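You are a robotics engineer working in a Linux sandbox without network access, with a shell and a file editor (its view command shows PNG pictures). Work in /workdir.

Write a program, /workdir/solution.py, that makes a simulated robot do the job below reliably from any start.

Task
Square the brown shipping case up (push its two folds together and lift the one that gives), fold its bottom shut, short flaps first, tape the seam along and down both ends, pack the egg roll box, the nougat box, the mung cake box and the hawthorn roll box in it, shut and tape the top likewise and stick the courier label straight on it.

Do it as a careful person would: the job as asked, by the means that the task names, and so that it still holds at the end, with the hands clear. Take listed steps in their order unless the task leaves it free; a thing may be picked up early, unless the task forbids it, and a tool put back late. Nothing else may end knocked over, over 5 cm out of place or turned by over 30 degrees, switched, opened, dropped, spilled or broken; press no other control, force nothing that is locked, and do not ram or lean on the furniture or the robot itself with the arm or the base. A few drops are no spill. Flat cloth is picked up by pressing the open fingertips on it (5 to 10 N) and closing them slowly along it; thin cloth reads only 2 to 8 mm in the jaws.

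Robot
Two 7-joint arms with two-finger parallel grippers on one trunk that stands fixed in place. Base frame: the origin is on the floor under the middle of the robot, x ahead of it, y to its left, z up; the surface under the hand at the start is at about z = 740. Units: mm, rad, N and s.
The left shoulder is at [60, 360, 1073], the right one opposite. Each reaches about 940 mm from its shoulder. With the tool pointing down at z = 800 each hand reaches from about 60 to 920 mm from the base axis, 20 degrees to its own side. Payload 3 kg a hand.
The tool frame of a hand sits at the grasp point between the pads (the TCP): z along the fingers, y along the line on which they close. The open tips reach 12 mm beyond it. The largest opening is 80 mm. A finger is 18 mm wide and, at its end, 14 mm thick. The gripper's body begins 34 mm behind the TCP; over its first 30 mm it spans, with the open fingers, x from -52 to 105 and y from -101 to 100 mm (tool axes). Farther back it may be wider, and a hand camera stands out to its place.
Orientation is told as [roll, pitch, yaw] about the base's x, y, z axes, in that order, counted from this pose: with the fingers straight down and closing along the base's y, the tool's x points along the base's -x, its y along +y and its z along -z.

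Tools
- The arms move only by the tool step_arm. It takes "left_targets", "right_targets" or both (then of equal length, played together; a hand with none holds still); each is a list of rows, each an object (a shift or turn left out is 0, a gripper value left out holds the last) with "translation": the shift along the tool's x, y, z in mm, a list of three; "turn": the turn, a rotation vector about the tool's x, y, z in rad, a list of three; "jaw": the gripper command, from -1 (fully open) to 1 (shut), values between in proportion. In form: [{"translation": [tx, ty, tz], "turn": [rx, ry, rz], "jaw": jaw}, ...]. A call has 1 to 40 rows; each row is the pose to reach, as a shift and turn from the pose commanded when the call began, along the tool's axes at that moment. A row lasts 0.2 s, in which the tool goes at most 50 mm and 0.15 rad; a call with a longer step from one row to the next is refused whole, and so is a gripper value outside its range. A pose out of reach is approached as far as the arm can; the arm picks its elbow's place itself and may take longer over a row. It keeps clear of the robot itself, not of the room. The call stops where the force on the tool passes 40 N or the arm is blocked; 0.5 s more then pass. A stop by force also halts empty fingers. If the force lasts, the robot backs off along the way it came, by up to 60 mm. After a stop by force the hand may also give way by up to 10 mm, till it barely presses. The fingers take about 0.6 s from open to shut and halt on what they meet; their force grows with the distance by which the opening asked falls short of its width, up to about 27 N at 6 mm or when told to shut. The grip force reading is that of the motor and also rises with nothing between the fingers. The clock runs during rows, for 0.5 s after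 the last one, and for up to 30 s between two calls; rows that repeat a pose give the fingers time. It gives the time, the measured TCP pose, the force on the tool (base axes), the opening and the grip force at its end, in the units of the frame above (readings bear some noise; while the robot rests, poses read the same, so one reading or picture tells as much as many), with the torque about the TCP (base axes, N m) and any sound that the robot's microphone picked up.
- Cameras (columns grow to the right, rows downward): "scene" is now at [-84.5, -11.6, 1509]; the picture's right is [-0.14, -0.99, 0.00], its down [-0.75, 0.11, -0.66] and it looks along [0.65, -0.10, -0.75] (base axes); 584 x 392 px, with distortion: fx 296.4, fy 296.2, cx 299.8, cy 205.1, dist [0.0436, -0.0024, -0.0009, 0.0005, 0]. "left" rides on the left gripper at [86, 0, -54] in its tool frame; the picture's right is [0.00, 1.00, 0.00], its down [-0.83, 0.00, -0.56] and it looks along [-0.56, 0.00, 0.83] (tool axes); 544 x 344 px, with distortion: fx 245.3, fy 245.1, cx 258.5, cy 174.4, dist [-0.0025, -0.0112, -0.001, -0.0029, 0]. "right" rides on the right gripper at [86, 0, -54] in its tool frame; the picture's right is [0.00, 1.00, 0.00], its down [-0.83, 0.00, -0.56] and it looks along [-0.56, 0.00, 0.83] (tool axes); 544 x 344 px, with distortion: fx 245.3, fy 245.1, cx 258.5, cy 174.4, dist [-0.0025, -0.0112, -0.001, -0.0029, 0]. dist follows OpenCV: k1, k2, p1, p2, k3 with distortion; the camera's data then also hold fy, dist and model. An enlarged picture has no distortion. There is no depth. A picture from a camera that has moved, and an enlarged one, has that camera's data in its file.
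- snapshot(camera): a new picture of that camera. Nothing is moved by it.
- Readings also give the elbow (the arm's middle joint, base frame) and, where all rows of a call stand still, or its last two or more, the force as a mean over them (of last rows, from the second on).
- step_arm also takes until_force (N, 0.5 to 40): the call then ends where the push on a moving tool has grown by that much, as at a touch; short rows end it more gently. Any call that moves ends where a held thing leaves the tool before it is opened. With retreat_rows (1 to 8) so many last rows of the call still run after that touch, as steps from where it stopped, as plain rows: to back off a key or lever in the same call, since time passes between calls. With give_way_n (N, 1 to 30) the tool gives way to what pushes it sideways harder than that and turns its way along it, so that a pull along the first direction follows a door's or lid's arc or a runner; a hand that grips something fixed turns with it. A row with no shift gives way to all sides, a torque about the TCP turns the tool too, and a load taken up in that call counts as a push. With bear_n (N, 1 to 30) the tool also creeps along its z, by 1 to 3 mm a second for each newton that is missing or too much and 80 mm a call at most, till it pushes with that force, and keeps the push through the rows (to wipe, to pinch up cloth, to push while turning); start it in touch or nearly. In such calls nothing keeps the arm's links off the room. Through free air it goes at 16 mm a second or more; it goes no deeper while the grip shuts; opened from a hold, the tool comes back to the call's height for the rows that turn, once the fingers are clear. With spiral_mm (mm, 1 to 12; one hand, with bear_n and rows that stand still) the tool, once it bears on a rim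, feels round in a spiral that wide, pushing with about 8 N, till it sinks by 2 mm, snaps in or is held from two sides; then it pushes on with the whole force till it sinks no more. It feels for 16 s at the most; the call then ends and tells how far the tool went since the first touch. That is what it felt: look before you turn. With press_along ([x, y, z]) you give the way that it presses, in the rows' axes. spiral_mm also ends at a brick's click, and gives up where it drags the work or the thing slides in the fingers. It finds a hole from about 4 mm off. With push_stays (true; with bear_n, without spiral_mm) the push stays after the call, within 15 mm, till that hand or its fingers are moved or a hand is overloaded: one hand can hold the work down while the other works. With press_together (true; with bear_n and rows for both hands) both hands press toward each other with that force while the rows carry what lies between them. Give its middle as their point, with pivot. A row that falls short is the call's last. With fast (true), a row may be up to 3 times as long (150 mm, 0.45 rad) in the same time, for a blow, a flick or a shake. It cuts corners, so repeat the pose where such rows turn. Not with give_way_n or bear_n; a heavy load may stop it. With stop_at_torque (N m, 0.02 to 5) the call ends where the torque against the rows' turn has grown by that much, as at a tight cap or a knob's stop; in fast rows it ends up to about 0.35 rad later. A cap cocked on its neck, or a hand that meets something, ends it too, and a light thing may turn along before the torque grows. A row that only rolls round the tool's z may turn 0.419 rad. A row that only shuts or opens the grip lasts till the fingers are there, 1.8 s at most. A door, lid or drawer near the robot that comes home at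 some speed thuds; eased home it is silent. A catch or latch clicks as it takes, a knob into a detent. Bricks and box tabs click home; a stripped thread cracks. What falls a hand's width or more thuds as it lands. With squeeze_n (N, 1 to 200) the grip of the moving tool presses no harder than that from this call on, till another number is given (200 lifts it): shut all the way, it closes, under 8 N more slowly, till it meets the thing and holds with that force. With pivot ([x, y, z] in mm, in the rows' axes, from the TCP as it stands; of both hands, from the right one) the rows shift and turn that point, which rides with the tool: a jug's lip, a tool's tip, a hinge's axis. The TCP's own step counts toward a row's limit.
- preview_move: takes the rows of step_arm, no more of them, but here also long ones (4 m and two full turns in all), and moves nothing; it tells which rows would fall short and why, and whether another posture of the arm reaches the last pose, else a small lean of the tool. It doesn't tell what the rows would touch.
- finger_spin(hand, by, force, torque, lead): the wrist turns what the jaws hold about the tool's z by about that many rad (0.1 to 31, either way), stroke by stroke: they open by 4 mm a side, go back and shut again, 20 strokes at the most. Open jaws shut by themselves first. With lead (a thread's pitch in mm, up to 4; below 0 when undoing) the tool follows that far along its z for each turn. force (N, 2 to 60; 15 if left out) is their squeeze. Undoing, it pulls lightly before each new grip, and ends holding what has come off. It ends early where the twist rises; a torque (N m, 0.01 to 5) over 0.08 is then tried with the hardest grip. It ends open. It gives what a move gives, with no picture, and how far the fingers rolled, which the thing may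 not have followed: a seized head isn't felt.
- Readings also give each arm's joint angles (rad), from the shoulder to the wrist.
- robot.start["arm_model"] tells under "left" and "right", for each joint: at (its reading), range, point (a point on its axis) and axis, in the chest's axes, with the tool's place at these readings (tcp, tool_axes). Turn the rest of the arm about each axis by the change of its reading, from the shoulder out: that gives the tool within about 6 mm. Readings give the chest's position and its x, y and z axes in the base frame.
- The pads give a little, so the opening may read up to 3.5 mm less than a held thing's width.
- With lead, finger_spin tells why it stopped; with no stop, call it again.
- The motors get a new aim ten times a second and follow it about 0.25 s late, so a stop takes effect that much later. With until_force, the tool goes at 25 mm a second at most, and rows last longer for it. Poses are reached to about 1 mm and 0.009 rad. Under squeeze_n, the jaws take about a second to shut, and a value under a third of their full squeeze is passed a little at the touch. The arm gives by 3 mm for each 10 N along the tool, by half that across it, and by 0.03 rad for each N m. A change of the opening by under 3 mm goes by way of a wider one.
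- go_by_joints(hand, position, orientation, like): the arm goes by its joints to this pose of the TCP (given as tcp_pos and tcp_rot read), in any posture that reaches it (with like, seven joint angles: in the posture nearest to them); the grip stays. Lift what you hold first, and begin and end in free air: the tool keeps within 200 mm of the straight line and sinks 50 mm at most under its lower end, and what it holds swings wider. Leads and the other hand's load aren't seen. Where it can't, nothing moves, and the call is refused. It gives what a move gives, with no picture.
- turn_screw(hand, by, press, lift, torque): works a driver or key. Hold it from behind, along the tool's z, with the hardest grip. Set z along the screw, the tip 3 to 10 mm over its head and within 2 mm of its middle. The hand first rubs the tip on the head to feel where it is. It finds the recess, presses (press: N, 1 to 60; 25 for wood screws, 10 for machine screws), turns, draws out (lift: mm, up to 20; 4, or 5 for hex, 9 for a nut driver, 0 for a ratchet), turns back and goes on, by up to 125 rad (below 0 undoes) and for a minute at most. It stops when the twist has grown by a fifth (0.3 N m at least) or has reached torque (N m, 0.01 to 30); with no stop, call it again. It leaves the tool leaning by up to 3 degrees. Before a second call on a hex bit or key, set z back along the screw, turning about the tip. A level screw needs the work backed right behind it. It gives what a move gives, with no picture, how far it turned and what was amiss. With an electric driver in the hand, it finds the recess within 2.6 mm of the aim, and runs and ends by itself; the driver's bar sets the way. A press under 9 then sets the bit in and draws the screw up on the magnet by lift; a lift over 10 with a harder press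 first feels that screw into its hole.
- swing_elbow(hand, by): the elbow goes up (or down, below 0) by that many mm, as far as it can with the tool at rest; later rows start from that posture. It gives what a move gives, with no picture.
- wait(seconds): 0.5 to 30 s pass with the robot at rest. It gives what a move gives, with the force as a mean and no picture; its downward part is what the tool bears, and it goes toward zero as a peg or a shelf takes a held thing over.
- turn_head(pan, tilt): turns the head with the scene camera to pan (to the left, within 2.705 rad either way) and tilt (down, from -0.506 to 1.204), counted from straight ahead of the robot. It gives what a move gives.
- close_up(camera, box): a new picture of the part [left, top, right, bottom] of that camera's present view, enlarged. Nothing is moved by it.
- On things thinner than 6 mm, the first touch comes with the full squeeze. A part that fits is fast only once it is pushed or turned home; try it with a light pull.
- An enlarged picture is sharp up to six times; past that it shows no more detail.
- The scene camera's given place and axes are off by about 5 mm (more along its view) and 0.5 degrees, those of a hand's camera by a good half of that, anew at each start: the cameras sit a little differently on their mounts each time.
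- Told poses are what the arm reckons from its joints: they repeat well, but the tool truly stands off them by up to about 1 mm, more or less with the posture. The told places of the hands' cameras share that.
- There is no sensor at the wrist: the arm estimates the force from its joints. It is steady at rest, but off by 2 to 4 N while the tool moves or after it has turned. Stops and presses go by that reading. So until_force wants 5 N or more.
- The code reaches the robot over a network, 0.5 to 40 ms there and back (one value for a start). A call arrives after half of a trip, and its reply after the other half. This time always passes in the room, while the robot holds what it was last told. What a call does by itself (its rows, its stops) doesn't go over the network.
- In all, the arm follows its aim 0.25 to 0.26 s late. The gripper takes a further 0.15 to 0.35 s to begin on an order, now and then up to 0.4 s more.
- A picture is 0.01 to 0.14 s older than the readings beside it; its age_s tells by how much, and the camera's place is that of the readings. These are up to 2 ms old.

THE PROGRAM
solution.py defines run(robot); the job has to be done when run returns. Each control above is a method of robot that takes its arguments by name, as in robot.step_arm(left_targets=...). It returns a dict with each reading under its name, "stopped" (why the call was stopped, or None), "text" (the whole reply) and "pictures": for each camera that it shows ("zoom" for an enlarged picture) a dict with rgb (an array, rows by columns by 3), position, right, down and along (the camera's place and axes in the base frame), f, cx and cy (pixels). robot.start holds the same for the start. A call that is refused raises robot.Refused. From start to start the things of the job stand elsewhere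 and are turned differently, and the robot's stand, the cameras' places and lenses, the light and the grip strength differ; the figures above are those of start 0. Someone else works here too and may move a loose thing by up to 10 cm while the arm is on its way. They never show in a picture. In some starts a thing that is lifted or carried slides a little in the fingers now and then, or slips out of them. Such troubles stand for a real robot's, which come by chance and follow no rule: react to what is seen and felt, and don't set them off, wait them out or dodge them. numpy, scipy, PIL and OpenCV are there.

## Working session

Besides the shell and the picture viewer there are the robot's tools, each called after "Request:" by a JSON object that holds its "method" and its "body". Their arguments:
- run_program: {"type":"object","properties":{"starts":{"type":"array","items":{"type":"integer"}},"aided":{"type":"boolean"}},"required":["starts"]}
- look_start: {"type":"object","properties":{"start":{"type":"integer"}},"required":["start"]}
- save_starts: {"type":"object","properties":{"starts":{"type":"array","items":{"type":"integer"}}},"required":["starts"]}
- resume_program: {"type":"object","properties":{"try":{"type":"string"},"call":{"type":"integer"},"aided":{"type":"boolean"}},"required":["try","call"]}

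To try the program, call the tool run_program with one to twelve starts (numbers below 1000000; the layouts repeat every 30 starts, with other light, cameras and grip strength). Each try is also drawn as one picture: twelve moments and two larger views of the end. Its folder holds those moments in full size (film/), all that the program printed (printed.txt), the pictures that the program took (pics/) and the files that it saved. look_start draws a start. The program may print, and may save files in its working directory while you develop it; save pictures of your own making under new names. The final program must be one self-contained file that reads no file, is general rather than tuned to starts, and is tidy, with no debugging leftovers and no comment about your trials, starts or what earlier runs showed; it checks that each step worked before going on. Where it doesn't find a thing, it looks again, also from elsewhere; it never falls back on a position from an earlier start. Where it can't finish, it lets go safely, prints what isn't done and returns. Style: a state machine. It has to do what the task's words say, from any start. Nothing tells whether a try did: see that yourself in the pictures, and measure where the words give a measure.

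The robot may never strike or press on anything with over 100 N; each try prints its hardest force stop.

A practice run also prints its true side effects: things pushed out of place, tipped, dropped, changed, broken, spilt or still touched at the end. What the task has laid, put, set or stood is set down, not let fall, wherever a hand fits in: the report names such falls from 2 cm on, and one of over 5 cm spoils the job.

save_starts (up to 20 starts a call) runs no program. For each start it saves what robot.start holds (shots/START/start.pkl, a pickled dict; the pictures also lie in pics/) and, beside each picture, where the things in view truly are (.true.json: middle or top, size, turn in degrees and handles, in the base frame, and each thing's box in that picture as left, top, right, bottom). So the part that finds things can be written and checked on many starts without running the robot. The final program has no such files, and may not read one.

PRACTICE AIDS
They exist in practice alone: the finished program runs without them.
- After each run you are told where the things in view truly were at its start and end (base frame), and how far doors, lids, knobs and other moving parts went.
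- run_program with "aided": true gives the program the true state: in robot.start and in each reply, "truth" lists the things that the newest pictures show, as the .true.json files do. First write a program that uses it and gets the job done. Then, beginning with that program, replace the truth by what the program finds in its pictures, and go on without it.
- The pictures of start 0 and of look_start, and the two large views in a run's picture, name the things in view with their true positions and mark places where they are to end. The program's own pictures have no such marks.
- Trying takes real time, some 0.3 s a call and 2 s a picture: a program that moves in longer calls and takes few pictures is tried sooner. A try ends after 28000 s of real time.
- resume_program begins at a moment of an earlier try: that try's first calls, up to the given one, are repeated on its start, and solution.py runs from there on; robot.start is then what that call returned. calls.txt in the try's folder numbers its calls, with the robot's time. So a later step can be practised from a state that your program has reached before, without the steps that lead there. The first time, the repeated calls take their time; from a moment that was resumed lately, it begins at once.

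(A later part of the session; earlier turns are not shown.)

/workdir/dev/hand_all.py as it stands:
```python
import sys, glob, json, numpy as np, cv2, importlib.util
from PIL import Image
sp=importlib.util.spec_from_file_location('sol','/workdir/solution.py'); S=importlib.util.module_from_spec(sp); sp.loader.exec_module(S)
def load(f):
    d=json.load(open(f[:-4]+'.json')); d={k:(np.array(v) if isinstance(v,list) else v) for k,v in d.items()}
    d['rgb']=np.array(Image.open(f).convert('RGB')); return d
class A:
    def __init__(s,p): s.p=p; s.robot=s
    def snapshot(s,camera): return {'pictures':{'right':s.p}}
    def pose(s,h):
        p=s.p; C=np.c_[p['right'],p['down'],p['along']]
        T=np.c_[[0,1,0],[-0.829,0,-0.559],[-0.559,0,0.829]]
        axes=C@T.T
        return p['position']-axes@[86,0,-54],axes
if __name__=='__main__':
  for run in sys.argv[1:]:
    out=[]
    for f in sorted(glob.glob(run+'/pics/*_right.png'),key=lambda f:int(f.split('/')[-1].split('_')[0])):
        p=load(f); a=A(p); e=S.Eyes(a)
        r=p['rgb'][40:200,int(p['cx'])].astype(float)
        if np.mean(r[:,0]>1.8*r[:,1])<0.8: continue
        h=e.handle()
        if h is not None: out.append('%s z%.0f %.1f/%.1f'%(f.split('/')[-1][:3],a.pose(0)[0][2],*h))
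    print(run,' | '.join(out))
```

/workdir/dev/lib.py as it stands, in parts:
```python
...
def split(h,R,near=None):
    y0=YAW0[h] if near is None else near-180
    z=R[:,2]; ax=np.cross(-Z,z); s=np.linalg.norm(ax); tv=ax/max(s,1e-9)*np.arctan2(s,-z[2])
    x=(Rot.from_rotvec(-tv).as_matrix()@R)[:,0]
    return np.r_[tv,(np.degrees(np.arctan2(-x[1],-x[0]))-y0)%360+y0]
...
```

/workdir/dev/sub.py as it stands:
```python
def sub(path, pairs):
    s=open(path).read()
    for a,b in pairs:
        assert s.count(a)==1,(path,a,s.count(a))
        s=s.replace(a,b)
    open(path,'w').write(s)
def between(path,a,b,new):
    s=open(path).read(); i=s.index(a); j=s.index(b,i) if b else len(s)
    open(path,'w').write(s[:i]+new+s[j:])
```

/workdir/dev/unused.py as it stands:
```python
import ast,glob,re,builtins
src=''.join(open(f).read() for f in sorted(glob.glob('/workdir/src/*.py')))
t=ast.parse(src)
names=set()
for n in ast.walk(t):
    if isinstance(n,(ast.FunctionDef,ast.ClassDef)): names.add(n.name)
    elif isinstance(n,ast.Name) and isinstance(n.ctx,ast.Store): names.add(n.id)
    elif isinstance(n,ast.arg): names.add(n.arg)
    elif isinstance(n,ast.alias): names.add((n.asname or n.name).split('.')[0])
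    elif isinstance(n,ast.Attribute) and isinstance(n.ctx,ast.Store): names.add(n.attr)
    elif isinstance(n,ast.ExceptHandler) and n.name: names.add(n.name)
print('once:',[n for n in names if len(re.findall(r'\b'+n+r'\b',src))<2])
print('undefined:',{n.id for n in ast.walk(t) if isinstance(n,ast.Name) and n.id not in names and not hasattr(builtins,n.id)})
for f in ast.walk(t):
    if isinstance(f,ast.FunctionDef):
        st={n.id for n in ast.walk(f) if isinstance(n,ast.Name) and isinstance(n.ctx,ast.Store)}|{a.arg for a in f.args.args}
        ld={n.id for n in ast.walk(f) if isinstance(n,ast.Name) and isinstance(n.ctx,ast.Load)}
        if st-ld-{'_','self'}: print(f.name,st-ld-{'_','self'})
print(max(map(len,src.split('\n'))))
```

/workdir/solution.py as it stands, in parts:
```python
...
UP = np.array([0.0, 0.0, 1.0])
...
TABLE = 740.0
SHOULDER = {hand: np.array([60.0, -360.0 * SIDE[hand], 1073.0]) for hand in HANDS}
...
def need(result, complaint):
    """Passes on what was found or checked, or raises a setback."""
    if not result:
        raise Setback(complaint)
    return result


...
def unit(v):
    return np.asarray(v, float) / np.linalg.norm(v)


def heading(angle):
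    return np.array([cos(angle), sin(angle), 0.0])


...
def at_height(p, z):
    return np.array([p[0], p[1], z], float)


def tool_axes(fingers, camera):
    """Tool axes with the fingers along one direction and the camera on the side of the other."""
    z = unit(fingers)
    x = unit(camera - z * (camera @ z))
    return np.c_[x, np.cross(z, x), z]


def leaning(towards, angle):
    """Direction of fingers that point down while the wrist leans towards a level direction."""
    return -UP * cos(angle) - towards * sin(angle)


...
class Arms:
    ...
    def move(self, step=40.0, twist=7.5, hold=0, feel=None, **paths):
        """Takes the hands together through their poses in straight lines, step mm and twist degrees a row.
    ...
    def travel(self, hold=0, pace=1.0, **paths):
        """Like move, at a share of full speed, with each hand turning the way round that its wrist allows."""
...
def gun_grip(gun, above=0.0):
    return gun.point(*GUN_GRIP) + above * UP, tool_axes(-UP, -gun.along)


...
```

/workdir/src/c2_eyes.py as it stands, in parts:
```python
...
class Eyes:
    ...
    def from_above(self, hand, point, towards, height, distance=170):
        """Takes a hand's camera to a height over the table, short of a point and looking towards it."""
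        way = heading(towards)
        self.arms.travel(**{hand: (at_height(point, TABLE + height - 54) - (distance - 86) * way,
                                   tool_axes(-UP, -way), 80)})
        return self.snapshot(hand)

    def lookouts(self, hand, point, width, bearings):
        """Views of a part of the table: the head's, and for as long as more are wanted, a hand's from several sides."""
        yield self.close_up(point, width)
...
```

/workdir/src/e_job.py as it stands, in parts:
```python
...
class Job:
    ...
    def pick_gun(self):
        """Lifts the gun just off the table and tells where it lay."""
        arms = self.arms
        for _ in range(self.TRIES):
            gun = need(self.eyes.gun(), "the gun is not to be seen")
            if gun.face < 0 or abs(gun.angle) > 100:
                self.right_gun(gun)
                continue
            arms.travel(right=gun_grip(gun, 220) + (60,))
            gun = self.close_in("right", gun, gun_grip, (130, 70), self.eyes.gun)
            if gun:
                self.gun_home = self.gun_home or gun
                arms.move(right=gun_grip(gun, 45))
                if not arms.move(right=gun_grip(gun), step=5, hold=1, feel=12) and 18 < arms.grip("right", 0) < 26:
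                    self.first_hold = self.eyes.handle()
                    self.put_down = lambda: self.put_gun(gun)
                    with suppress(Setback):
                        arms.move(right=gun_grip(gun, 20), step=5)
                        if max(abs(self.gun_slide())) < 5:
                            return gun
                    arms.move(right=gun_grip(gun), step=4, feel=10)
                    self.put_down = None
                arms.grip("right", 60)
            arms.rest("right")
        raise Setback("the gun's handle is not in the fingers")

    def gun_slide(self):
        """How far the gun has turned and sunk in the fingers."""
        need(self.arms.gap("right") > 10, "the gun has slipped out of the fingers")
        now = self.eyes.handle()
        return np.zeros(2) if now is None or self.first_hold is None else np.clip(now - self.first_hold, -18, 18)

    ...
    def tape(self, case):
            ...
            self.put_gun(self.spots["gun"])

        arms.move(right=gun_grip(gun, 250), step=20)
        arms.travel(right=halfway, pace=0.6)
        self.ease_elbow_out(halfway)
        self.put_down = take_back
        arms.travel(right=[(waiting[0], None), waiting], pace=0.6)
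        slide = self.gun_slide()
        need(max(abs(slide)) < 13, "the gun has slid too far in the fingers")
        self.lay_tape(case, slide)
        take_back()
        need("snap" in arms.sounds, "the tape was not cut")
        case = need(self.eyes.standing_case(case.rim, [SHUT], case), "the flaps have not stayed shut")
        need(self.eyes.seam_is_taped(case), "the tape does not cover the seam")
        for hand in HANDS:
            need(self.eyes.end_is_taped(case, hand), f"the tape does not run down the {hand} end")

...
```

```bash
cd /workdir && cat > dev/chk.py <<'EOF'
#!/usr/bin/env python3
"""chk.py RUN : for unaided runs, one row per start: bottom ends L/R, bottom seam, packed, top ends L/R, label"""
import sys,glob,json,numpy as np
from PIL import Image,ImageDraw
rows=[]
for run in sorted(glob.glob(f'/workdir/runs/{sys.argv[1]}_start*'),key=lambda r:int(r.split('start')[-1])):
    fs=sorted(glob.glob(run+'/pics/*.png'),key=lambda f:int(f.split('/')[-1].split('_')[0]))
    P=[(f,json.load(open(f[:-4]+'.json'))) for f in fs]
    def pick(cam,test): return [f for f,d in P if f.endswith(cam+'.png') and test(np.array(d['position']),np.array(d['along']))]
    def end(cam,z,az): return pick(cam,lambda p,a:abs(p[2]-z)<4 and abs((np.degrees(np.arctan2(a[1],a[0]))-az+180)%360-180)<3)[-1:]
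    b=end('left',740+177+150,-105),end('right',740+177+150,75)
    t=end('left',740+103.7+150,-105),end('right',740+103.7+150,75)
    pk=pick('left',lambda p,a:1000<p[2]<1075 and p[1]<-60 and abs(p[2]-1067)>3)[-1:]
    zo=[f for f,d in P if f.endswith('zoom.png')]
    tiles=[]
    for k,g in enumerate([*b,pk,*t,zo[-4:-3]]):
        if not g: tiles.append(Image.new('RGB',(230,170))); continue
        im=Image.open(g[0]).convert('RGB'); W,H=im.size
        if k in(0,1,3,4): im=im.crop((W//2-135,H//2-90,W//2+105,H//2+87))
        elif k==2: im=im.crop((W//2-190,60,W//2+190,H))
        im=im.resize((230,170),Image.LANCZOS); ImageDraw.Draw(im).text((3,3),run.split('_')[-1][5:]+' '+g[0].split('/')[-1][:-4],fill=(255,255,0)); tiles.append(im)
    rows.append(tiles)
for n in range(0,len(rows),5):
    part=rows[n:n+5]; M=Image.new('RGB',(230*6,170*len(part)))
    for j,r in enumerate(part):
        for i,t in enumerate(r): M.paste(t,(230*i,170*j))
    M.save(f'/tmp/chk{n//5}.png')
EOF
python3 dev/chk.py 082
```

```text
(no output)
```

View /tmp/chk0.png

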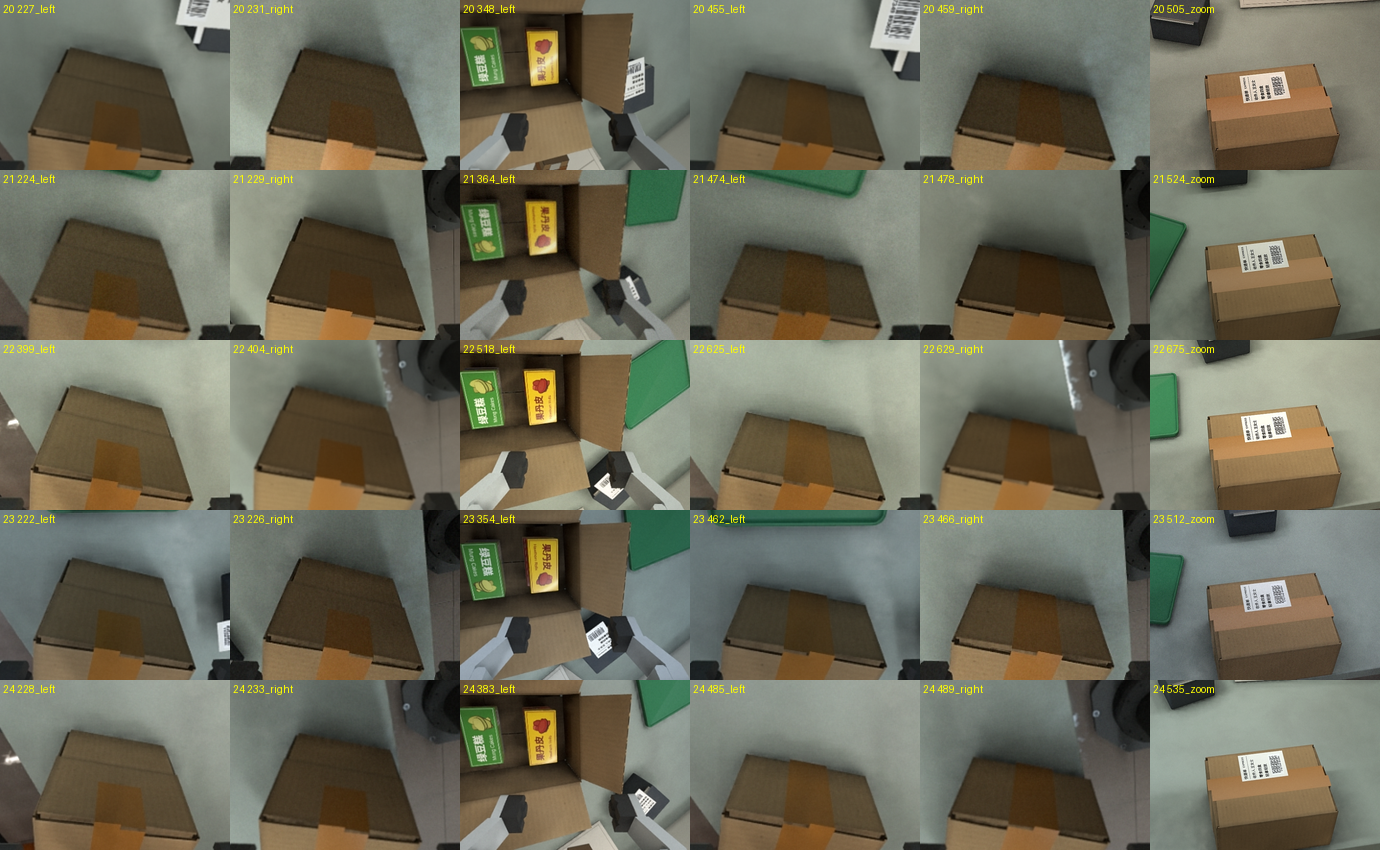

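View /tmp/chk1.png

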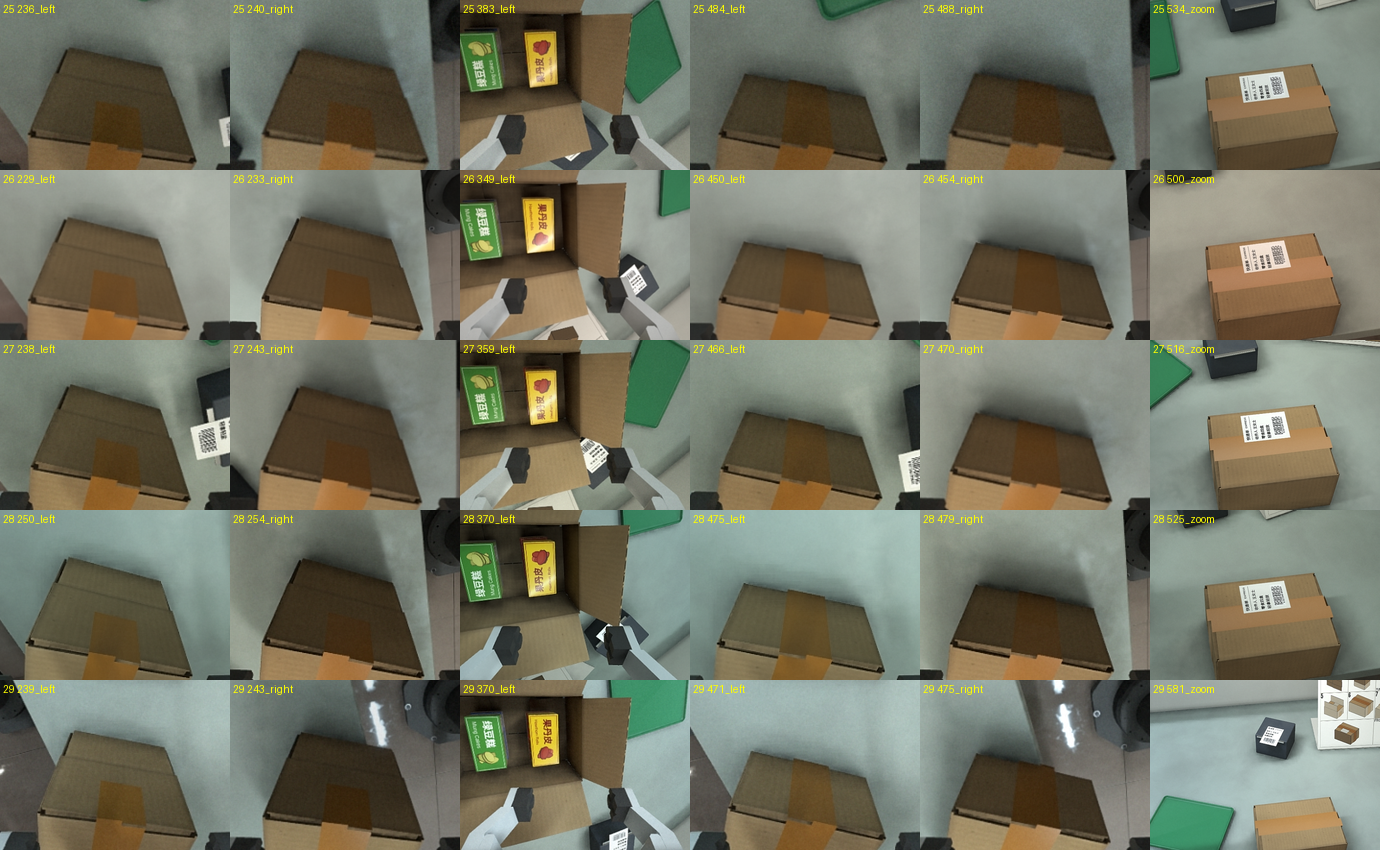

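```bash
cd /workdir && python3 - <<'EOF'
import sys; sys.path.insert(0,'dev')
from sub import sub
sub('src/c2_eyes.py',[('''        way = heading(towards)
        self.arms.travel(**{hand: (at_height(point, TABLE + height - 54) - (distance - 86) * way,
                                   tool_axes(-UP, -way), 80)})
''','''        way = heading(towards)
        p = at_height(point, TABLE + height - 54) - (distance - 86) * way
        # Near the end of its reach, the wrist leans back towards the shoulder.
        away = at_height(p - SHOULDER[hand], 0)
        lean = np.clip((np.linalg.norm(away) - 770) / 3.6, 0, 30)
        self.arms.travel(**{hand: (p, tool_axes(leaning(-unit(away), lean), -way), 80)})
''')])
sub('src/e_job.py',[('''                        if max(abs(self.gun_slide())) < 5:
                            return gun
''','''                        pitch, sunk = self.gun_slide()
                        if abs(sunk) < 5:
                            # In a weak grip the nose droops till the handle rests against the gripper's body.
                            if pitch < -3:
                                arms.move(right=gun_grip(gun, 55), step=5)
                            return gun
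'''),
('need(max(abs(slide)) < 13, "the gun has slid too far in the fingers")','need(all(abs(slide) < (16, 13)), "the gun has slid too far in the fingers")')])
EOF
cat src/*.py > solution.py; python3 -m py_compile solution.py; python3 dev/unused.py; sed -n '/def pick_gun/,/def right_gun/p' solution.py
```

```text
once: []
undefined: set()
120
    def pick_gun(self):
        """Lifts the gun just off the table and tells where it lay."""
        arms = self.arms
        for _ in range(self.TRIES):
            gun = need(self.eyes.gun(), "the gun is not to be seen")
            if gun.face < 0 or abs(gun.angle) > 100:
                self.right_gun(gun)
                continue
            arms.travel(right=gun_grip(gun, 220) + (60,))
            gun = self.close_in("right", gun, gun_grip, (130, 70), self.eyes.gun)
            if gun:
                self.gun_home = self.gun_home or gun
                arms.move(right=gun_grip(gun, 45))
                if not arms.move(right=gun_grip(gun), step=5, hold=1, feel=12) and 18 < arms.grip("right", 0) < 26:
                    self.first_hold = self.eyes.handle()
                    self.put_down = lambda: self.put_gun(gun)
                    with suppress(Setback):
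                        arms.move(right=gun_grip(gun, 20), step=5)
                        pitch, sunk = self.gun_slide()
                        if abs(sunk) < 5:
                            # In a weak grip the nose droops till the handle rests against the gripper's body.
                            if pitch < -3:
                                arms.move(right=gun_grip(gun, 55), step=5)
                            return gun
                    arms.move(right=gun_grip(gun), step=4, feel=10)
                    self.put_down = None
                arms.grip("right", 60)
            arms.rest("right")
        raise Setback("the gun's handle is not in the fingers")

    def gun_slide(self):
        """How far the gun has turned and sunk in the fingers."""
        need(self.arms.gap("right") > 10, "the gun has slipped out of the fingers")
        now = self.eyes.handle()
        return np.zeros(2) if now is None or self.first_hold is None else np.clip(now - self.first_hold, -18, 18)

    def put_gun(self, place):
        arms = self.arms
        if arms.gap("right") > 10:
            height = max(arms.aim["right"][0][2] - TABLE - GUN_GRIP[2], 30)
            arms.move(right=(at_height(arms.aim["right"][0], TABLE + GUN_GRIP[2] + height), None), step=10)
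            arms.travel(right=gun_grip(place, height), pace=0.5)
            slide = self.gun_slide()
            arms.move(right=slid(gun_grip(place, 20), slide), step=25)
            arms.move(right=slid(gun_grip(place), slide), step=4, hold=2, feel=15)
        self.put_down = None
        arms.grip("right", 60)
        arms.move(right=arms.shifted("right", 100 * UP))
        arms.rest("right")

    def right_gun(self, gun):
```

Request:
{"method": "run_program", "body": {"starts": [22,29], "aided": false}}

```text
start 22: the program ran to its end; ended at 1166 s after 573 calls; force stops 0; side effects: none; picture: runs/083_start22/film.png
truly, at the start (base frame, mm): brown shipping case middle [565.0, -166.0, 742.0], turned -117.0 degrees; egg roll box middle [611.0, 85.0, 767.0], turned 91.0 degrees; brown shipping case inside top [526.0, -145.0, 818.0], turned -117.0 degrees; nougat box middle [695.0, 83.0, 763.0], turned 86.0 degrees; mung cake box middle [615.0, 203.0, 765.0], turned 85.0 degrees; hawthorn roll box middle [698.0, 201.0, 766.0], turned 90.0 degrees; courier label middle [792.0, -111.0, 815.0], turned -80.0 degrees; brown shipping case back bottom flap middle [418.0, -258.0, 751.0], turned to 0.0 degrees (shut 90.0, open 0.0); brown shipping case front bottom flap middle [487.0, -125.0, 742.0], turned to 0.0 degrees (shut 90.0, open 0.0); brown shipping case back wall middle [496.0, -299.0, 751.0], turned to 178.0 degrees (shut 90.0, open 0.0); brown shipping case left bottom flap middle [506.0, -95.0, 748.0], turned to 0.0 degrees (shut 90.0, open 0.0); brown shipping case left wall middle [582.0, -135.0, 748.0], turned to 2.0 degrees (shut 90.0, open 0.0); brown shipping case back top flap middle [575.0, -340.0, 751.0], turned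 to 0.0 degrees (shut 90.0, open 0.0); brown shipping case front top flap middle [644.0, -207.0, 742.0], turned to 0.0 degrees (shut 90.0, open 0.0); brown shipping case left top flap middle [657.0, -174.0, 748.0], turned to 0.0 degrees (shut 90.0, open 0.0); green order tray middle [655.0, 143.0, 746.0], turned -2.0 degrees
truly, at the end (base frame, mm): brown shipping case middle [510.0, -147.0, 792.0], turned -91.0 degrees; courier label middle [473.0, -146.0, 845.0], turned 0.0 degrees; red tape gun middle [526.0, -534.0, 769.0], turned 8.0 degrees; brown shipping case right top flap middle [431.0, -223.0, 839.0], turned to 89.7 degrees (shut 90.0, open 0.0); brown shipping case right wall middle [431.0, -261.0, 792.0], turned to 87.6 degrees (shut 90.0, open 0.0); brown shipping case back top flap middle [394.0, -151.0, 843.0], turned to 89.7 degrees (shut 90.0, open 0.0); brown shipping case front top flap middle [472.0, -146.0, 843.0], turned to 89.9 degrees (shut 90.0, open 0.0); brown shipping case back wall middle [356.0, -151.0, 792.0], turned to 92.4 degrees (shut 90.0, open 0.0); green order tray middle [655.0, 143.0, 746.0], turned -2.0 degrees; brown shipping case back bottom flap middle [394.0, -151.0, 742.0], turned to 90.0 degrees (shut 90.0, open 0.0)
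truly, parts that move: brown shipping case back bottom flap turns from 90 (shut) to 0 (open) degrees: 0 at the start, -62.6 to 90.4 on the way, 90 at the end; brown shipping case front bottom flap turns from 90 (shut) to 0 (open) degrees: 0 at the start, -63.4 to 90.3 on the way, 90 at the end; brown shipping case back wall turns from 90 (shut) to 0 (open) degrees: 178 at the start, 45.8 to 178 on the way, 92.4 at the end; brown shipping case left bottom flap turns from 90 (shut) to 0 (open) degrees: 0 at the start, 0 to 116.3 on the way, 89.7 at the end; brown shipping case left wall turns from 90 (shut) to 0 (open) degrees: 2 at the start, 2 to 134.2 on the way, 87.6 at the end; brown shipping case back top flap turns from 90 (shut) to 0 (open) degrees: 0 at the start, -87 to 90.3 on the way, 89.7 at the end; brown shipping case front top flap turns from 90 (shut) to 0 (open) degrees: 0 at the start, -86.9 to 90.4 on the way, 89.9 at the end; brown shipping case left top flap turns from 90 (shut) to 0 (open) degrees: 0 at the start, -63.2 to 102.6 on the way, 89.7 at the end
Setback while taping the bottom: the tape did not take.

start 29: the program ran to its end; ended at 979 s after 472 calls; force stops 0; side effects: none; picture: runs/083_start29/film.png
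truly, at the start (base frame, mm): brown shipping case middle [616.0, -218.0, 742.0], turned -70.0 degrees; egg roll box middle [654.0, 206.0, 767.0], turned -108.0 degrees; brown shipping case inside top [574.0, -234.0, 818.0], turned -70.0 degrees; nougat box middle [576.0, 236.0, 763.0], turned -113.0 degrees; mung cake box middle [612.0, 95.0, 765.0], turned -114.0 degrees; hawthorn roll box middle [534.0, 126.0, 766.0], turned -109.0 degrees; courier label middle [874.0, -131.0, 815.0], turned -117.0 degrees; brown shipping case back bottom flap middle [584.0, -390.0, 751.0], turned to 0.0 degrees (shut 90.0, open 0.0); green order tray middle [594.0, 166.0, 746.0], turned 159.0 degrees; brown shipping case back wall middle [667.0, -359.0, 751.0], turned to 178.0 degrees (shut 90.0, open 0.0); brown shipping case front bottom flap middle [533.0, -249.0, 742.0], turned to 0.0 degrees (shut 90.0, open 0.0); brown shipping case left bottom flap middle [524.0, -215.0, 748.0], turned to 0.0 degrees (shut 90.0, open 0.0); brown shipping case left wall middle [604.0, -185.0, 748.0], turned to 2.0 degrees (shut 90.0, open 0.0); brown shipping case back top flap middle [751.0, -329.0, 751.0], turned to 0.0 degrees (shut 90.0, open 0.0); brown shipping case front top flap middle [700.0, -188.0, 742.0], turned to 0.0 degrees (shut 90.0, open 0.0); brown shipping case left top flap middle [684.0, -156.0, 748.0], turned to 0.0 degrees (shut 90.0, open 0.0)
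truly, at the end (base frame, mm): brown shipping case middle [549.0, -146.0, 792.0], turned -91.0 degrees; courier label middle [510.0, -145.0, 845.0], turned 0.0 degrees; brown shipping case right top flap middle [470.0, -221.0, 839.0], turned to 89.7 degrees (shut 90.0, open 0.0); brown shipping case right wall middle [471.0, -259.0, 792.0], turned to 88.0 degrees (shut 90.0, open 0.0); red tape gun middle [643.0, -582.0, 769.0], turned -8.0 degrees; brown shipping case back top flap middle [433.0, -150.0, 843.0], turned to 89.7 degrees (shut 90.0, open 0.0); green order tray middle [594.0, 166.0, 746.0], turned 159.0 degrees; brown shipping case front top flap middle [511.0, -145.0, 843.0], turned to 89.9 degrees (shut 90.0, open 0.0); brown shipping case back wall middle [395.0, -149.0, 792.0], turned to 92.0 degrees (shut 90.0, open 0.0)
truly, parts that move: brown shipping case back bottom flap turns from 90 (shut) to 0 (open) degrees: 0 at the start, -63.6 to 90.4 on the way, 90 at the end; brown shipping case back wall turns from 90 (shut) to 0 (open) degrees: 178 at the start, 45.4 to 178 on the way, 92 at the end; brown shipping case front bottom flap turns from 90 (shut) to 0 (open) degrees: 0 at the start, -63.8 to 90.3 on the way, 90 at the end; brown shipping case left bottom flap turns from 90 (shut) to 0 (open) degrees: 0 at the start, 0 to 117.2 on the way, 89.7 at the end; brown shipping case left wall turns from 90 (shut) to 0 (open) degrees: 2 at the start, 2 to 134.6 on the way, 88 at the end; brown shipping case back top flap turns from 90 (shut) to 0 (open) degrees: 0 at the start, -88.3 to 90 on the way, 89.7 at the end; brown shipping case front top flap turns from 90 (shut) to 0 (open) degrees: 0 at the start, -87.5 to 90.4 on the way, 89.9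 at the end; brown shipping case left top flap turns from 90 (shut) to 0 (open) degrees: 0 at the start, -59.2 to 102.7 on the way, 89.7 at the end
```

```bash
cd /workdir; rm -rf dev/src_v8; cp -r src dev/src_v8; python3 dev/hand_all.py runs/083_start22 runs/083_start29; python3 dev/chk.py 083; ls runs/083_start22/pics | grep png | sed -n 30,75p | tr '\n' ' '; sed -n 135,215p runs/083_start22/calls.txt | tr '\n' ';' | sed 's/ s / /g'
```

```text
runs/083_start22 020 z840 9.6/54.5 | 025 z769 -0.8/-9.4 | 027 z788 -6.1/-9.4 | 032 z825 -17.8/-10.1 | 151 z900 77.6/-132.4 | 153 z839 -0.1/60.2 | 158 z769 -1.0/-9.3 | 160 z789 -1.0/-9.3 | 167 z1102 -15.8/-8.4 | 191 z1020 -15.1/-9.3 | 225 z900 77.6/-130.6 | 227 z840 0.2/60.2 | 232 z770 -0.8/-8.6 | 234 z790 -0.8/-8.5 | 240 z1102 -5.1/-8.9 | 297 z1020 -6.5/-8.5 | 479 z900 77.7/-133.4 | 481 z840 0.0/60.7 | 485 z770 -1.1/-8.4 | 487 z790 -1.1/-8.5 | 493 z1102 -16.3/-8.8 | 547 z1020 -16.4/-9.1 | 613 z900 78.4/-150.6 | 615 z839 -0.1/60.3 | 619 z770 -0.8/-8.8 | 621 z789 -0.9/-8.8 | 624 z800 -0.6/-9.2
runs/083_start29 018 z900 7.0/116.1 | 020 z839 -1.7/64.1 | 025 z770 -0.7/-8.2 | 027 z789 -0.8/-8.0 | 031 z799 -0.6/-8.4 | 162 z840 -2.2/63.3 | 167 z770 -0.7/-8.0 | 169 z790 -0.6/-8.1 | 176 z1102 -0.7/-8.3 | 218 z1020 -0.9/-8.0 | 385 z841 -2.1/63.6 | 389 z770 -0.7/-8.3 | 391 z790 -0.6/-8.4 | 397 z1102 -0.8/-8.5 | 442 z1020 -1.0/-8.4 | 509 z841 -1.0/62.4 | 513 z770 -0.4/-8.2 | 516 z789 -0.4/-8.2 | 519 z800 -0.6/-7.8
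114_zoom.png 145_right.png 148_zoom.png 151_right.png 153_right.png 158_right.png 160_right.png 167_right.png 191_right.png 203_zoom.png 204_zoom.png 219_right.png 222_zoom.png 225_right.png 227_right.png 232_right.png 234_right.png 240_right.png 297_right.png 304_zoom.png 305_zoom.png 307_left.png 312_right.png 315_zoom.png 327_zoom.png 328_zoom.png 329_zoom.png 341_zoom.png 342_zoom.png 343_zoom.png 346_left.png 348_left.png 353_zoom.png 360_left.png 364_zoom.png 365_zoom.png 368_left.png 370_left.png 375_zoom.png 382_left.png 386_zoom.png 387_zoom.png 390_left.png 392_left.png 395_zoom.png 398_left.png 135 281.6 snapshot;136 283.8 step_arm;137 285.3 step_arm;138 286.6 step_arm;139 287.9 step_arm;140 289.3 step_arm;141 290.6 step_arm;142 291.9 step_arm;143 293.3 step_arm;144 294.6 step_arm;145 295.9 step_arm;146 302.1 step_arm;147 305.2 step_arm;148 306.1 step_arm;149 309.4 step_arm;150 312.6 step_arm;151 313.8 go_by_joints;152 322.3 step_arm;153 326.4 step_arm;154 327.9 step_arm;155 328.6 step_arm;156 328.6 snapshot;157 331.2 step_arm;158 333.1 step_arm;159 335.4 step_arm;160 336.6 step_arm;161 338.7 step_arm;162 343.4 go_by_joints;163 344.3 step_arm;164 345.0 go_by_joints;165 346.0 step_arm;166 346.7 go_by_joints;167 346.7 close_up;168 347.8 close_up;169 356.2 step_arm;170 361.5 go_by_joints;171 365.0 step_arm;172 368.8 step_arm;173 371.0 step_arm;174 374.2 step_arm;175 376.6 step_arm;176 377.9 step_arm;177 380.5 step_arm;178 386.0 step_arm;179 390.8 go_by_joints;180 393.5 step_arm;181 393.5 snapshot;182 396.8 step_arm;183 397.6 go_by_joints;184 397.6 close_up;185 400.1 step_arm;186 401.3 step_arm;187 401.3 snapshot;188 402.4 step_arm;189 402.4 snapshot;190 403.2 step_arm;191 405.8 step_arm;192 408.3 step_arm;193 408.3 snapshot;194 409.7 step_arm;195 409.7 snapshot;196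 412.6 step_arm;197 416.4 step_arm;198 418.4 go_by_joints;199 420.1 swing_elbow;200 427.2 step_arm;201 427.2 snapshot;202 429.4 step_arm;203 430.9 step_arm;204 432.2 step_arm;205 433.6 step_arm;206 434.9 step_arm;207 436.2 step_arm;208 437.6 step_arm;209 438.9 step_arm;210 440.2 step_arm;211 441.6 step_arm;212 442.9 step_arm;213 444.2 step_arm;214 445.5 step_arm;215 451.7 step_arm;
```

View /tmp/chk0.png

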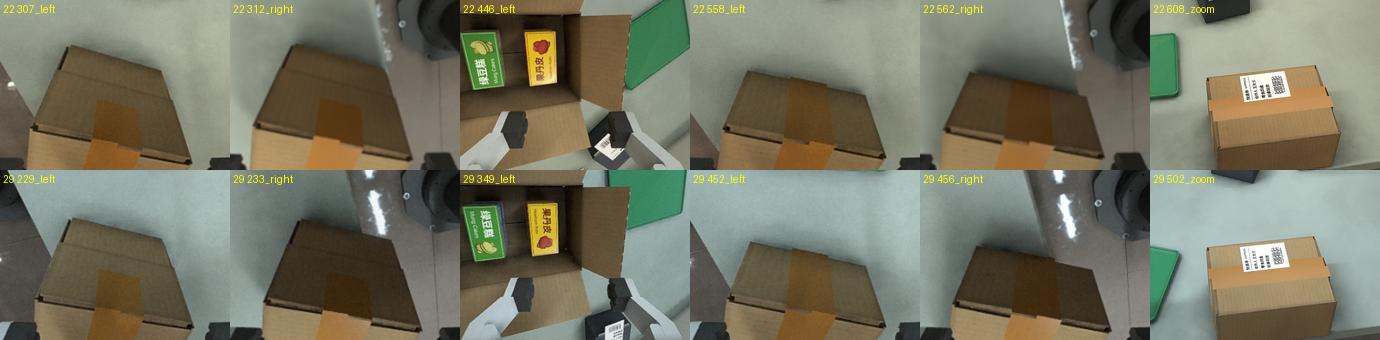

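```bash
cd /workdir && python3 - <<'EOF'
import sys; sys.path.insert(0,'dev')
from sub import sub
sub('src/e_job.py',[("# In a weak grip the nose droops till the handle rests against the gripper's body.","# In a weak grip the nose droops, and must be kept off the table."),
('need(all(abs(slide) < (16, 13)),','need(all(abs(slide) < (18, 13)),'),
('np.clip(now - self.first_hold, -18, 18)','np.clip(now - self.first_hold, -20, 20)'),
('arms.move(right=gun_grip(gun, 55), step=5)','arms.move(right=gun_grip(gun, 65), step=5)')])
EOF
cat src/*.py > solution.py; python3 -m py_compile solution.py && rm -rf __pycache__; python3 dev/unused.py; rm -rf dev/src_v9; cp -r src dev/src_v9; ls runs | sed 's/.*_start//' | sort -nu | tr '\n' ' '; md5sum solution.py
```

```text
once: []
undefined: set()
120
0 1 2 3 4 5 6 7 8 9 10 11 12 13 14 15 16 17 18 19 20 21 22 23 24 25 26 27 28 29 30 31 32 33 34 35 36 37 38 39 40 41 42 44 45 46 48 62 e8b28258ca92281235dbbe77d1f92942  solution.py
```

Request:
{"method": "run_program", "body": {"starts": [43,47,49,52,59,64,66,68,69,75,78,92], "aided": false}}

```text
start 43: the program ran to its end; ended at 988 s after 479 calls; force stops 0; side effects: none; picture: runs/084_start43/film.png
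truly, at the start (base frame, mm): brown shipping case middle [463.0, -182.0, 742.0], turned -99.0 degrees; egg roll box middle [628.0, 230.0, 767.0], turned 127.0 degrees; brown shipping case inside top [419.0, -175.0, 818.0], turned -99.0 degrees; nougat box middle [698.0, 277.0, 763.0], turned 122.0 degrees; mung cake box middle [563.0, 328.0, 765.0], turned 121.0 degrees; hawthorn roll box middle [632.0, 375.0, 766.0], turned 126.0 degrees; courier label middle [713.0, -46.0, 815.0], turned -95.0 degrees; brown shipping case back top flap middle [528.0, -344.0, 751.0], turned to 0.0 degrees (shut 90.0, open 0.0); brown shipping case front top flap middle [551.0, -196.0, 742.0], turned to 0.0 degrees (shut 90.0, open 0.0); brown shipping case left top flap middle [553.0, -160.0, 748.0], turned to 0.0 degrees (shut 90.0, open 0.0); green order tray middle [630.0, 303.0, 746.0], turned 34.0 degrees; brown shipping case back wall middle [440.0, -330.0, 751.0], turned to 178.0 degrees (shut 90.0, open 0.0); brown shipping case left wall middle [469.0, -147.0, 748.0], turned to 2.0 degrees (shut 90.0, open 0.0); brown shipping case back bottom flap middle [352.0, -316.0, 751.0], turned to 0.0 degrees (shut 90.0, open 0.0); brown shipping case front bottom flap middle [376.0, -168.0, 742.0], turned to 0.0 degrees (shut 90.0, open 0.0); brown shipping case left bottom flap middle [385.0, -134.0, 748.0], turned to 0.0 degrees (shut 90.0, open 0.0)
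truly, at the end (base frame, mm): brown shipping case middle [453.0, -142.0, 792.0], turned -90.0 degrees; courier label middle [415.0, -143.0, 845.0], turned 0.0 degrees; red tape gun middle [442.0, -505.0, 769.0], turned -10.0 degrees; brown shipping case right top flap middle [375.0, -218.0, 839.0], turned to 89.7 degrees (shut 90.0, open 0.0); brown shipping case right wall middle [376.0, -257.0, 792.0], turned to 87.5 degrees (shut 90.0, open 0.0); green order tray middle [630.0, 303.0, 746.0], turned 34.0 degrees; brown shipping case front top flap middle [415.0, -142.0, 843.0], turned to 89.9 degrees (shut 90.0, open 0.0); brown shipping case back top flap middle [338.0, -148.0, 843.0], turned to 89.7 degrees (shut 90.0, open 0.0); brown shipping case back wall middle [300.0, -147.0, 792.0], turned to 92.5 degrees (shut 90.0, open 0.0); shipping case leaflet middle [803.0, -383.0, 873.0], turned -90.0 degrees; brown shipping case left wall middle [377.0, -33.0, 792.0], turned to 87.5 degrees (shut 90.0, open 0.0)
truly, parts that move: brown shipping case back top flap turns from 90 (shut) to 0 (open) degrees: 0 at the start, -87.7 to 90.1 on the way, 89.7 at the end; brown shipping case front top flap turns from 90 (shut) to 0 (open) degrees: 0 at the start, -88.5 to 90.4 on the way, 89.9 at the end; brown shipping case left top flap turns from 90 (shut) to 0 (open) degrees: 0 at the start, -64.6 to 102.6 on the way, 89.7 at the end; brown shipping case back wall turns from 90 (shut) to 0 (open) degrees: 178 at the start, 45.4 to 178 on the way, 92.5 at the end; brown shipping case left wall turns from 90 (shut) to 0 (open) degrees: 2 at the start, 2 to 134.6 on the way, 87.5 at the end; brown shipping case back bottom flap turns from 90 (shut) to 0 (open) degrees: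 0 at the start, -63.5 to 90.5 on the way, 90 at the end; brown shipping case front bottom flap turns from 90 (shut) to 0 (open) degrees: 0 at the start, -63 to 90.3 on the way, 90 at the end; brown shipping case left bottom flap turns from 90 (shut) to 0 (open) degrees: 0 at the start, 0 to 117.9 on the way, 89.7 at the end

start 47: the program ran to its end; ended at 997 s after 484 calls; force stops 0; side effects: none; picture: runs/084_start47/film.png
truly, at the start (base frame, mm): brown shipping case middle [544.0, -30.0, 742.0], turned -98.0 degrees; egg roll box middle [593.0, 332.0, 767.0], turned 9.0 degrees; brown shipping case inside top [500.0, -24.0, 818.0], turned -98.0 degrees; nougat box middle [602.0, 249.0, 763.0], turned 4.0 degrees; mung cake box middle [710.0, 345.0, 765.0], turned 3.0 degrees; hawthorn roll box middle [719.0, 262.0, 766.0], turned 8.0 degrees; courier label middle [712.0, -60.0, 815.0], turned -90.0 degrees; green order tray middle [656.0, 297.0, 746.0], turned -84.0 degrees; label feeder middle [750.0, -60.0, 777.0], turned -90.0 degrees; brown shipping case back top flap middle [612.0, -191.0, 751.0], turned to 0.0 degrees (shut 90.0, open 0.0); brown shipping case front top flap middle [632.0, -42.0, 742.0], turned to 0.0 degrees (shut 90.0, open 0.0); brown shipping case left top flap middle [633.0, -7.0, 748.0], turned to 0.0 degrees (shut 90.0, open 0.0); brown shipping case back wall middle [524.0, -179.0, 751.0], turned to 178.0 degrees (shut 90.0, open 0.0); brown shipping case left wall middle [549.0, 5.0, 748.0], turned to 2.0 degrees (shut 90.0, open 0.0); brown shipping case back bottom flap middle [436.0, -166.0, 751.0], turned to 0.0 degrees (shut 90.0, open 0.0); brown shipping case front bottom flap middle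 [456.0, -18.0, 742.0], turned to 0.0 degrees (shut 90.0, open 0.0)
truly, at the end (base frame, mm): brown shipping case middle [458.0, -150.0, 792.0], turned -91.0 degrees; courier label middle [420.0, -149.0, 845.0], turned -2.0 degrees; red tape gun middle [513.0, -487.0, 769.0], turned 0.0 degrees; brown shipping case right top flap middle [378.0, -225.0, 839.0], turned to 89.7 degrees (shut 90.0, open 0.0); brown shipping case right wall middle [378.0, -263.0, 792.0], turned to 87.5 degrees (shut 90.0, open 0.0); green order tray middle [656.0, 297.0, 746.0], turned -84.0 degrees; brown shipping case front top flap middle [420.0, -149.0, 843.0], turned to 90.0 degrees (shut 90.0, open 0.0); brown shipping case back top flap middle [343.0, -153.0, 843.0], turned to 89.8 degrees (shut 90.0, open 0.0); brown shipping case back wall middle [304.0, -152.0, 792.0], turned to 92.5 degrees (shut 90.0, open 0.0)
truly, parts that move: brown shipping case back top flap turns from 90 (shut) to 0 (open) degrees: 0 at the start, -88 to 90.2 on the way, 89.8 at the end; brown shipping case front top flap turns from 90 (shut) to 0 (open) degrees: 0 at the start, -87.5 to 90.4 on the way, 90 at the end; brown shipping case left top flap turns from 90 (shut) to 0 (open) degrees: 0 at the start, -62.4 to 102.6 on the way, 89.7 at the end; brown shipping case back wall turns from 90 (shut) to 0 (open) degrees: 178 at the start, 45.5 to 178 on the way, 92.5 at the end; brown shipping case left wall turns from 90 (shut) to 0 (open) degrees: 2 at the start, 2 to 134.5 on the way, 87.5 at the end; brown shipping case back bottom flap turns from 90 (shut) to 0 (open) degrees: 0 at the start, -63.9 to 90.4 on the way, 90 at the end; brown shipping case front bottom flap turns from 90 (shut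) to 0 (open) degrees: 0 at the start, -63.4 to 90.3 on the way, 90 at the end; brown shipping case left bottom flap turns from 90 (shut) to 0 (open) degrees: 0 at the start, 0 to 117 on the way, 89.7 at the end

start 49: the program ran to its end; ended at 1133 s after 573 calls; force stops 0; side effects: none; picture: runs/084_start49/film.png
truly, at the start (base frame, mm): brown shipping case middle [437.0, -72.0, 742.0], turned -100.0 degrees; egg roll box middle [535.0, 216.0, 767.0], turned 5.0 degrees; brown shipping case inside top [393.0, -64.0, 818.0], turned -100.0 degrees; nougat box middle [539.0, 132.0, 763.0], turned 0.0 degrees; mung cake box middle [653.0, 220.0, 765.0], turned -1.0 degrees; hawthorn roll box middle [656.0, 136.0, 766.0], turned 4.0 degrees; courier label middle [670.0, 0.0, 815.0], turned -93.0 degrees; shipping case leaflet middle [808.0, -313.0, 873.0], turned -86.0 degrees; brown shipping case back top flap middle [498.0, -235.0, 751.0], turned to 0.0 degrees (shut 90.0, open 0.0); red tape gun middle [513.0, -404.0, 769.0], turned -22.0 degrees; brown shipping case front top flap middle [524.0, -88.0, 742.0], turned to 0.0 degrees (shut 90.0, open 0.0); label feeder middle [708.0, -2.0, 777.0], turned -93.0 degrees; brown shipping case left top flap middle [526.0, -52.0, 748.0], turned to 0.0 degrees (shut 90.0, open 0.0); brown shipping case back wall middle [411.0, -220.0, 751.0], turned to 178.0 degrees (shut 90.0, open 0.0); green order tray middle [596.0, 176.0, 746.0], turned -88.0 degrees; brown shipping case left wall middle [443.0, -38.0, 748.0], turned to 2.0 degrees (shut 90.0, open 0.0)
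truly, at the end (base frame, mm): brown shipping case middle [455.0, -147.0, 792.0], turned -91.0 degrees; courier label middle [414.0, -152.0, 845.0], turned -1.0 degrees; red tape gun middle [519.0, -406.0, 769.0], turned -21.0 degrees; brown shipping case right top flap middle [375.0, -222.0, 839.0], turned to 89.7 degrees (shut 90.0, open 0.0); brown shipping case right wall middle [376.0, -260.0, 792.0], turned to 87.7 degrees (shut 90.0, open 0.0); green order tray middle [596.0, 176.0, 746.0], turned -88.0 degrees; brown shipping case front top flap middle [416.0, -146.0, 843.0], turned to 90.0 degrees (shut 90.0, open 0.0); brown shipping case back top flap middle [339.0, -150.0, 843.0], turned to 89.8 degrees (shut 90.0, open 0.0); brown shipping case back wall middle [301.0, -149.0, 792.0], turned to 92.3 degrees (shut 90.0, open 0.0)
truly, parts that move: brown shipping case back top flap turns from 90 (shut) to 0 (open) degrees: 0 at the start, -87.8 to 90.2 on the way, 89.8 at the end; brown shipping case front top flap turns from 90 (shut) to 0 (open) degrees: 0 at the start, -86.5 to 90.4 on the way, 90 at the end; brown shipping case left top flap turns from 90 (shut) to 0 (open) degrees: 0 at the start, -58.3 to 102.6 on the way, 89.7 at the end; brown shipping case back wall turns from 90 (shut) to 0 (open) degrees: 178 at the start, 45.9 to 178 on the way, 92.3 at the end; brown shipping case left wall turns from 90 (shut) to 0 (open) degrees: 2 at the start, 2 to 134.1 on the way, 87.7 at the end; brown shipping case back bottom flap turns from 90 (shut) to 0 (open) degrees: 0 at the start, -63.4 to 90.4 on the way, 90 at the end; brown shipping case left bottom flap turns from 90 (shut) to 0 (open) degrees: 0 at the start, 0 to 117.1 on the way,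 89.7 at the end; brown shipping case right bottom flap turns from 90 (shut) to 0 (open) degrees: -0 at the start, -0 to 117.2 on the way, 89.7 at the end
Setback while taping the bottom: a move was cut short (stopped in row 12 (right hand): the held thing left the tool; the commanded pose is now the measured one).
Setback while packing the boxes: a move was cut short (stopped in row 9 (left hand): the held thing left the tool; the commanded pose is now the measured one).

start 52: the program ran to its end; ended at 968 s after 474 calls; force stops 0; side effects: none; picture: runs/084_start52/film.png
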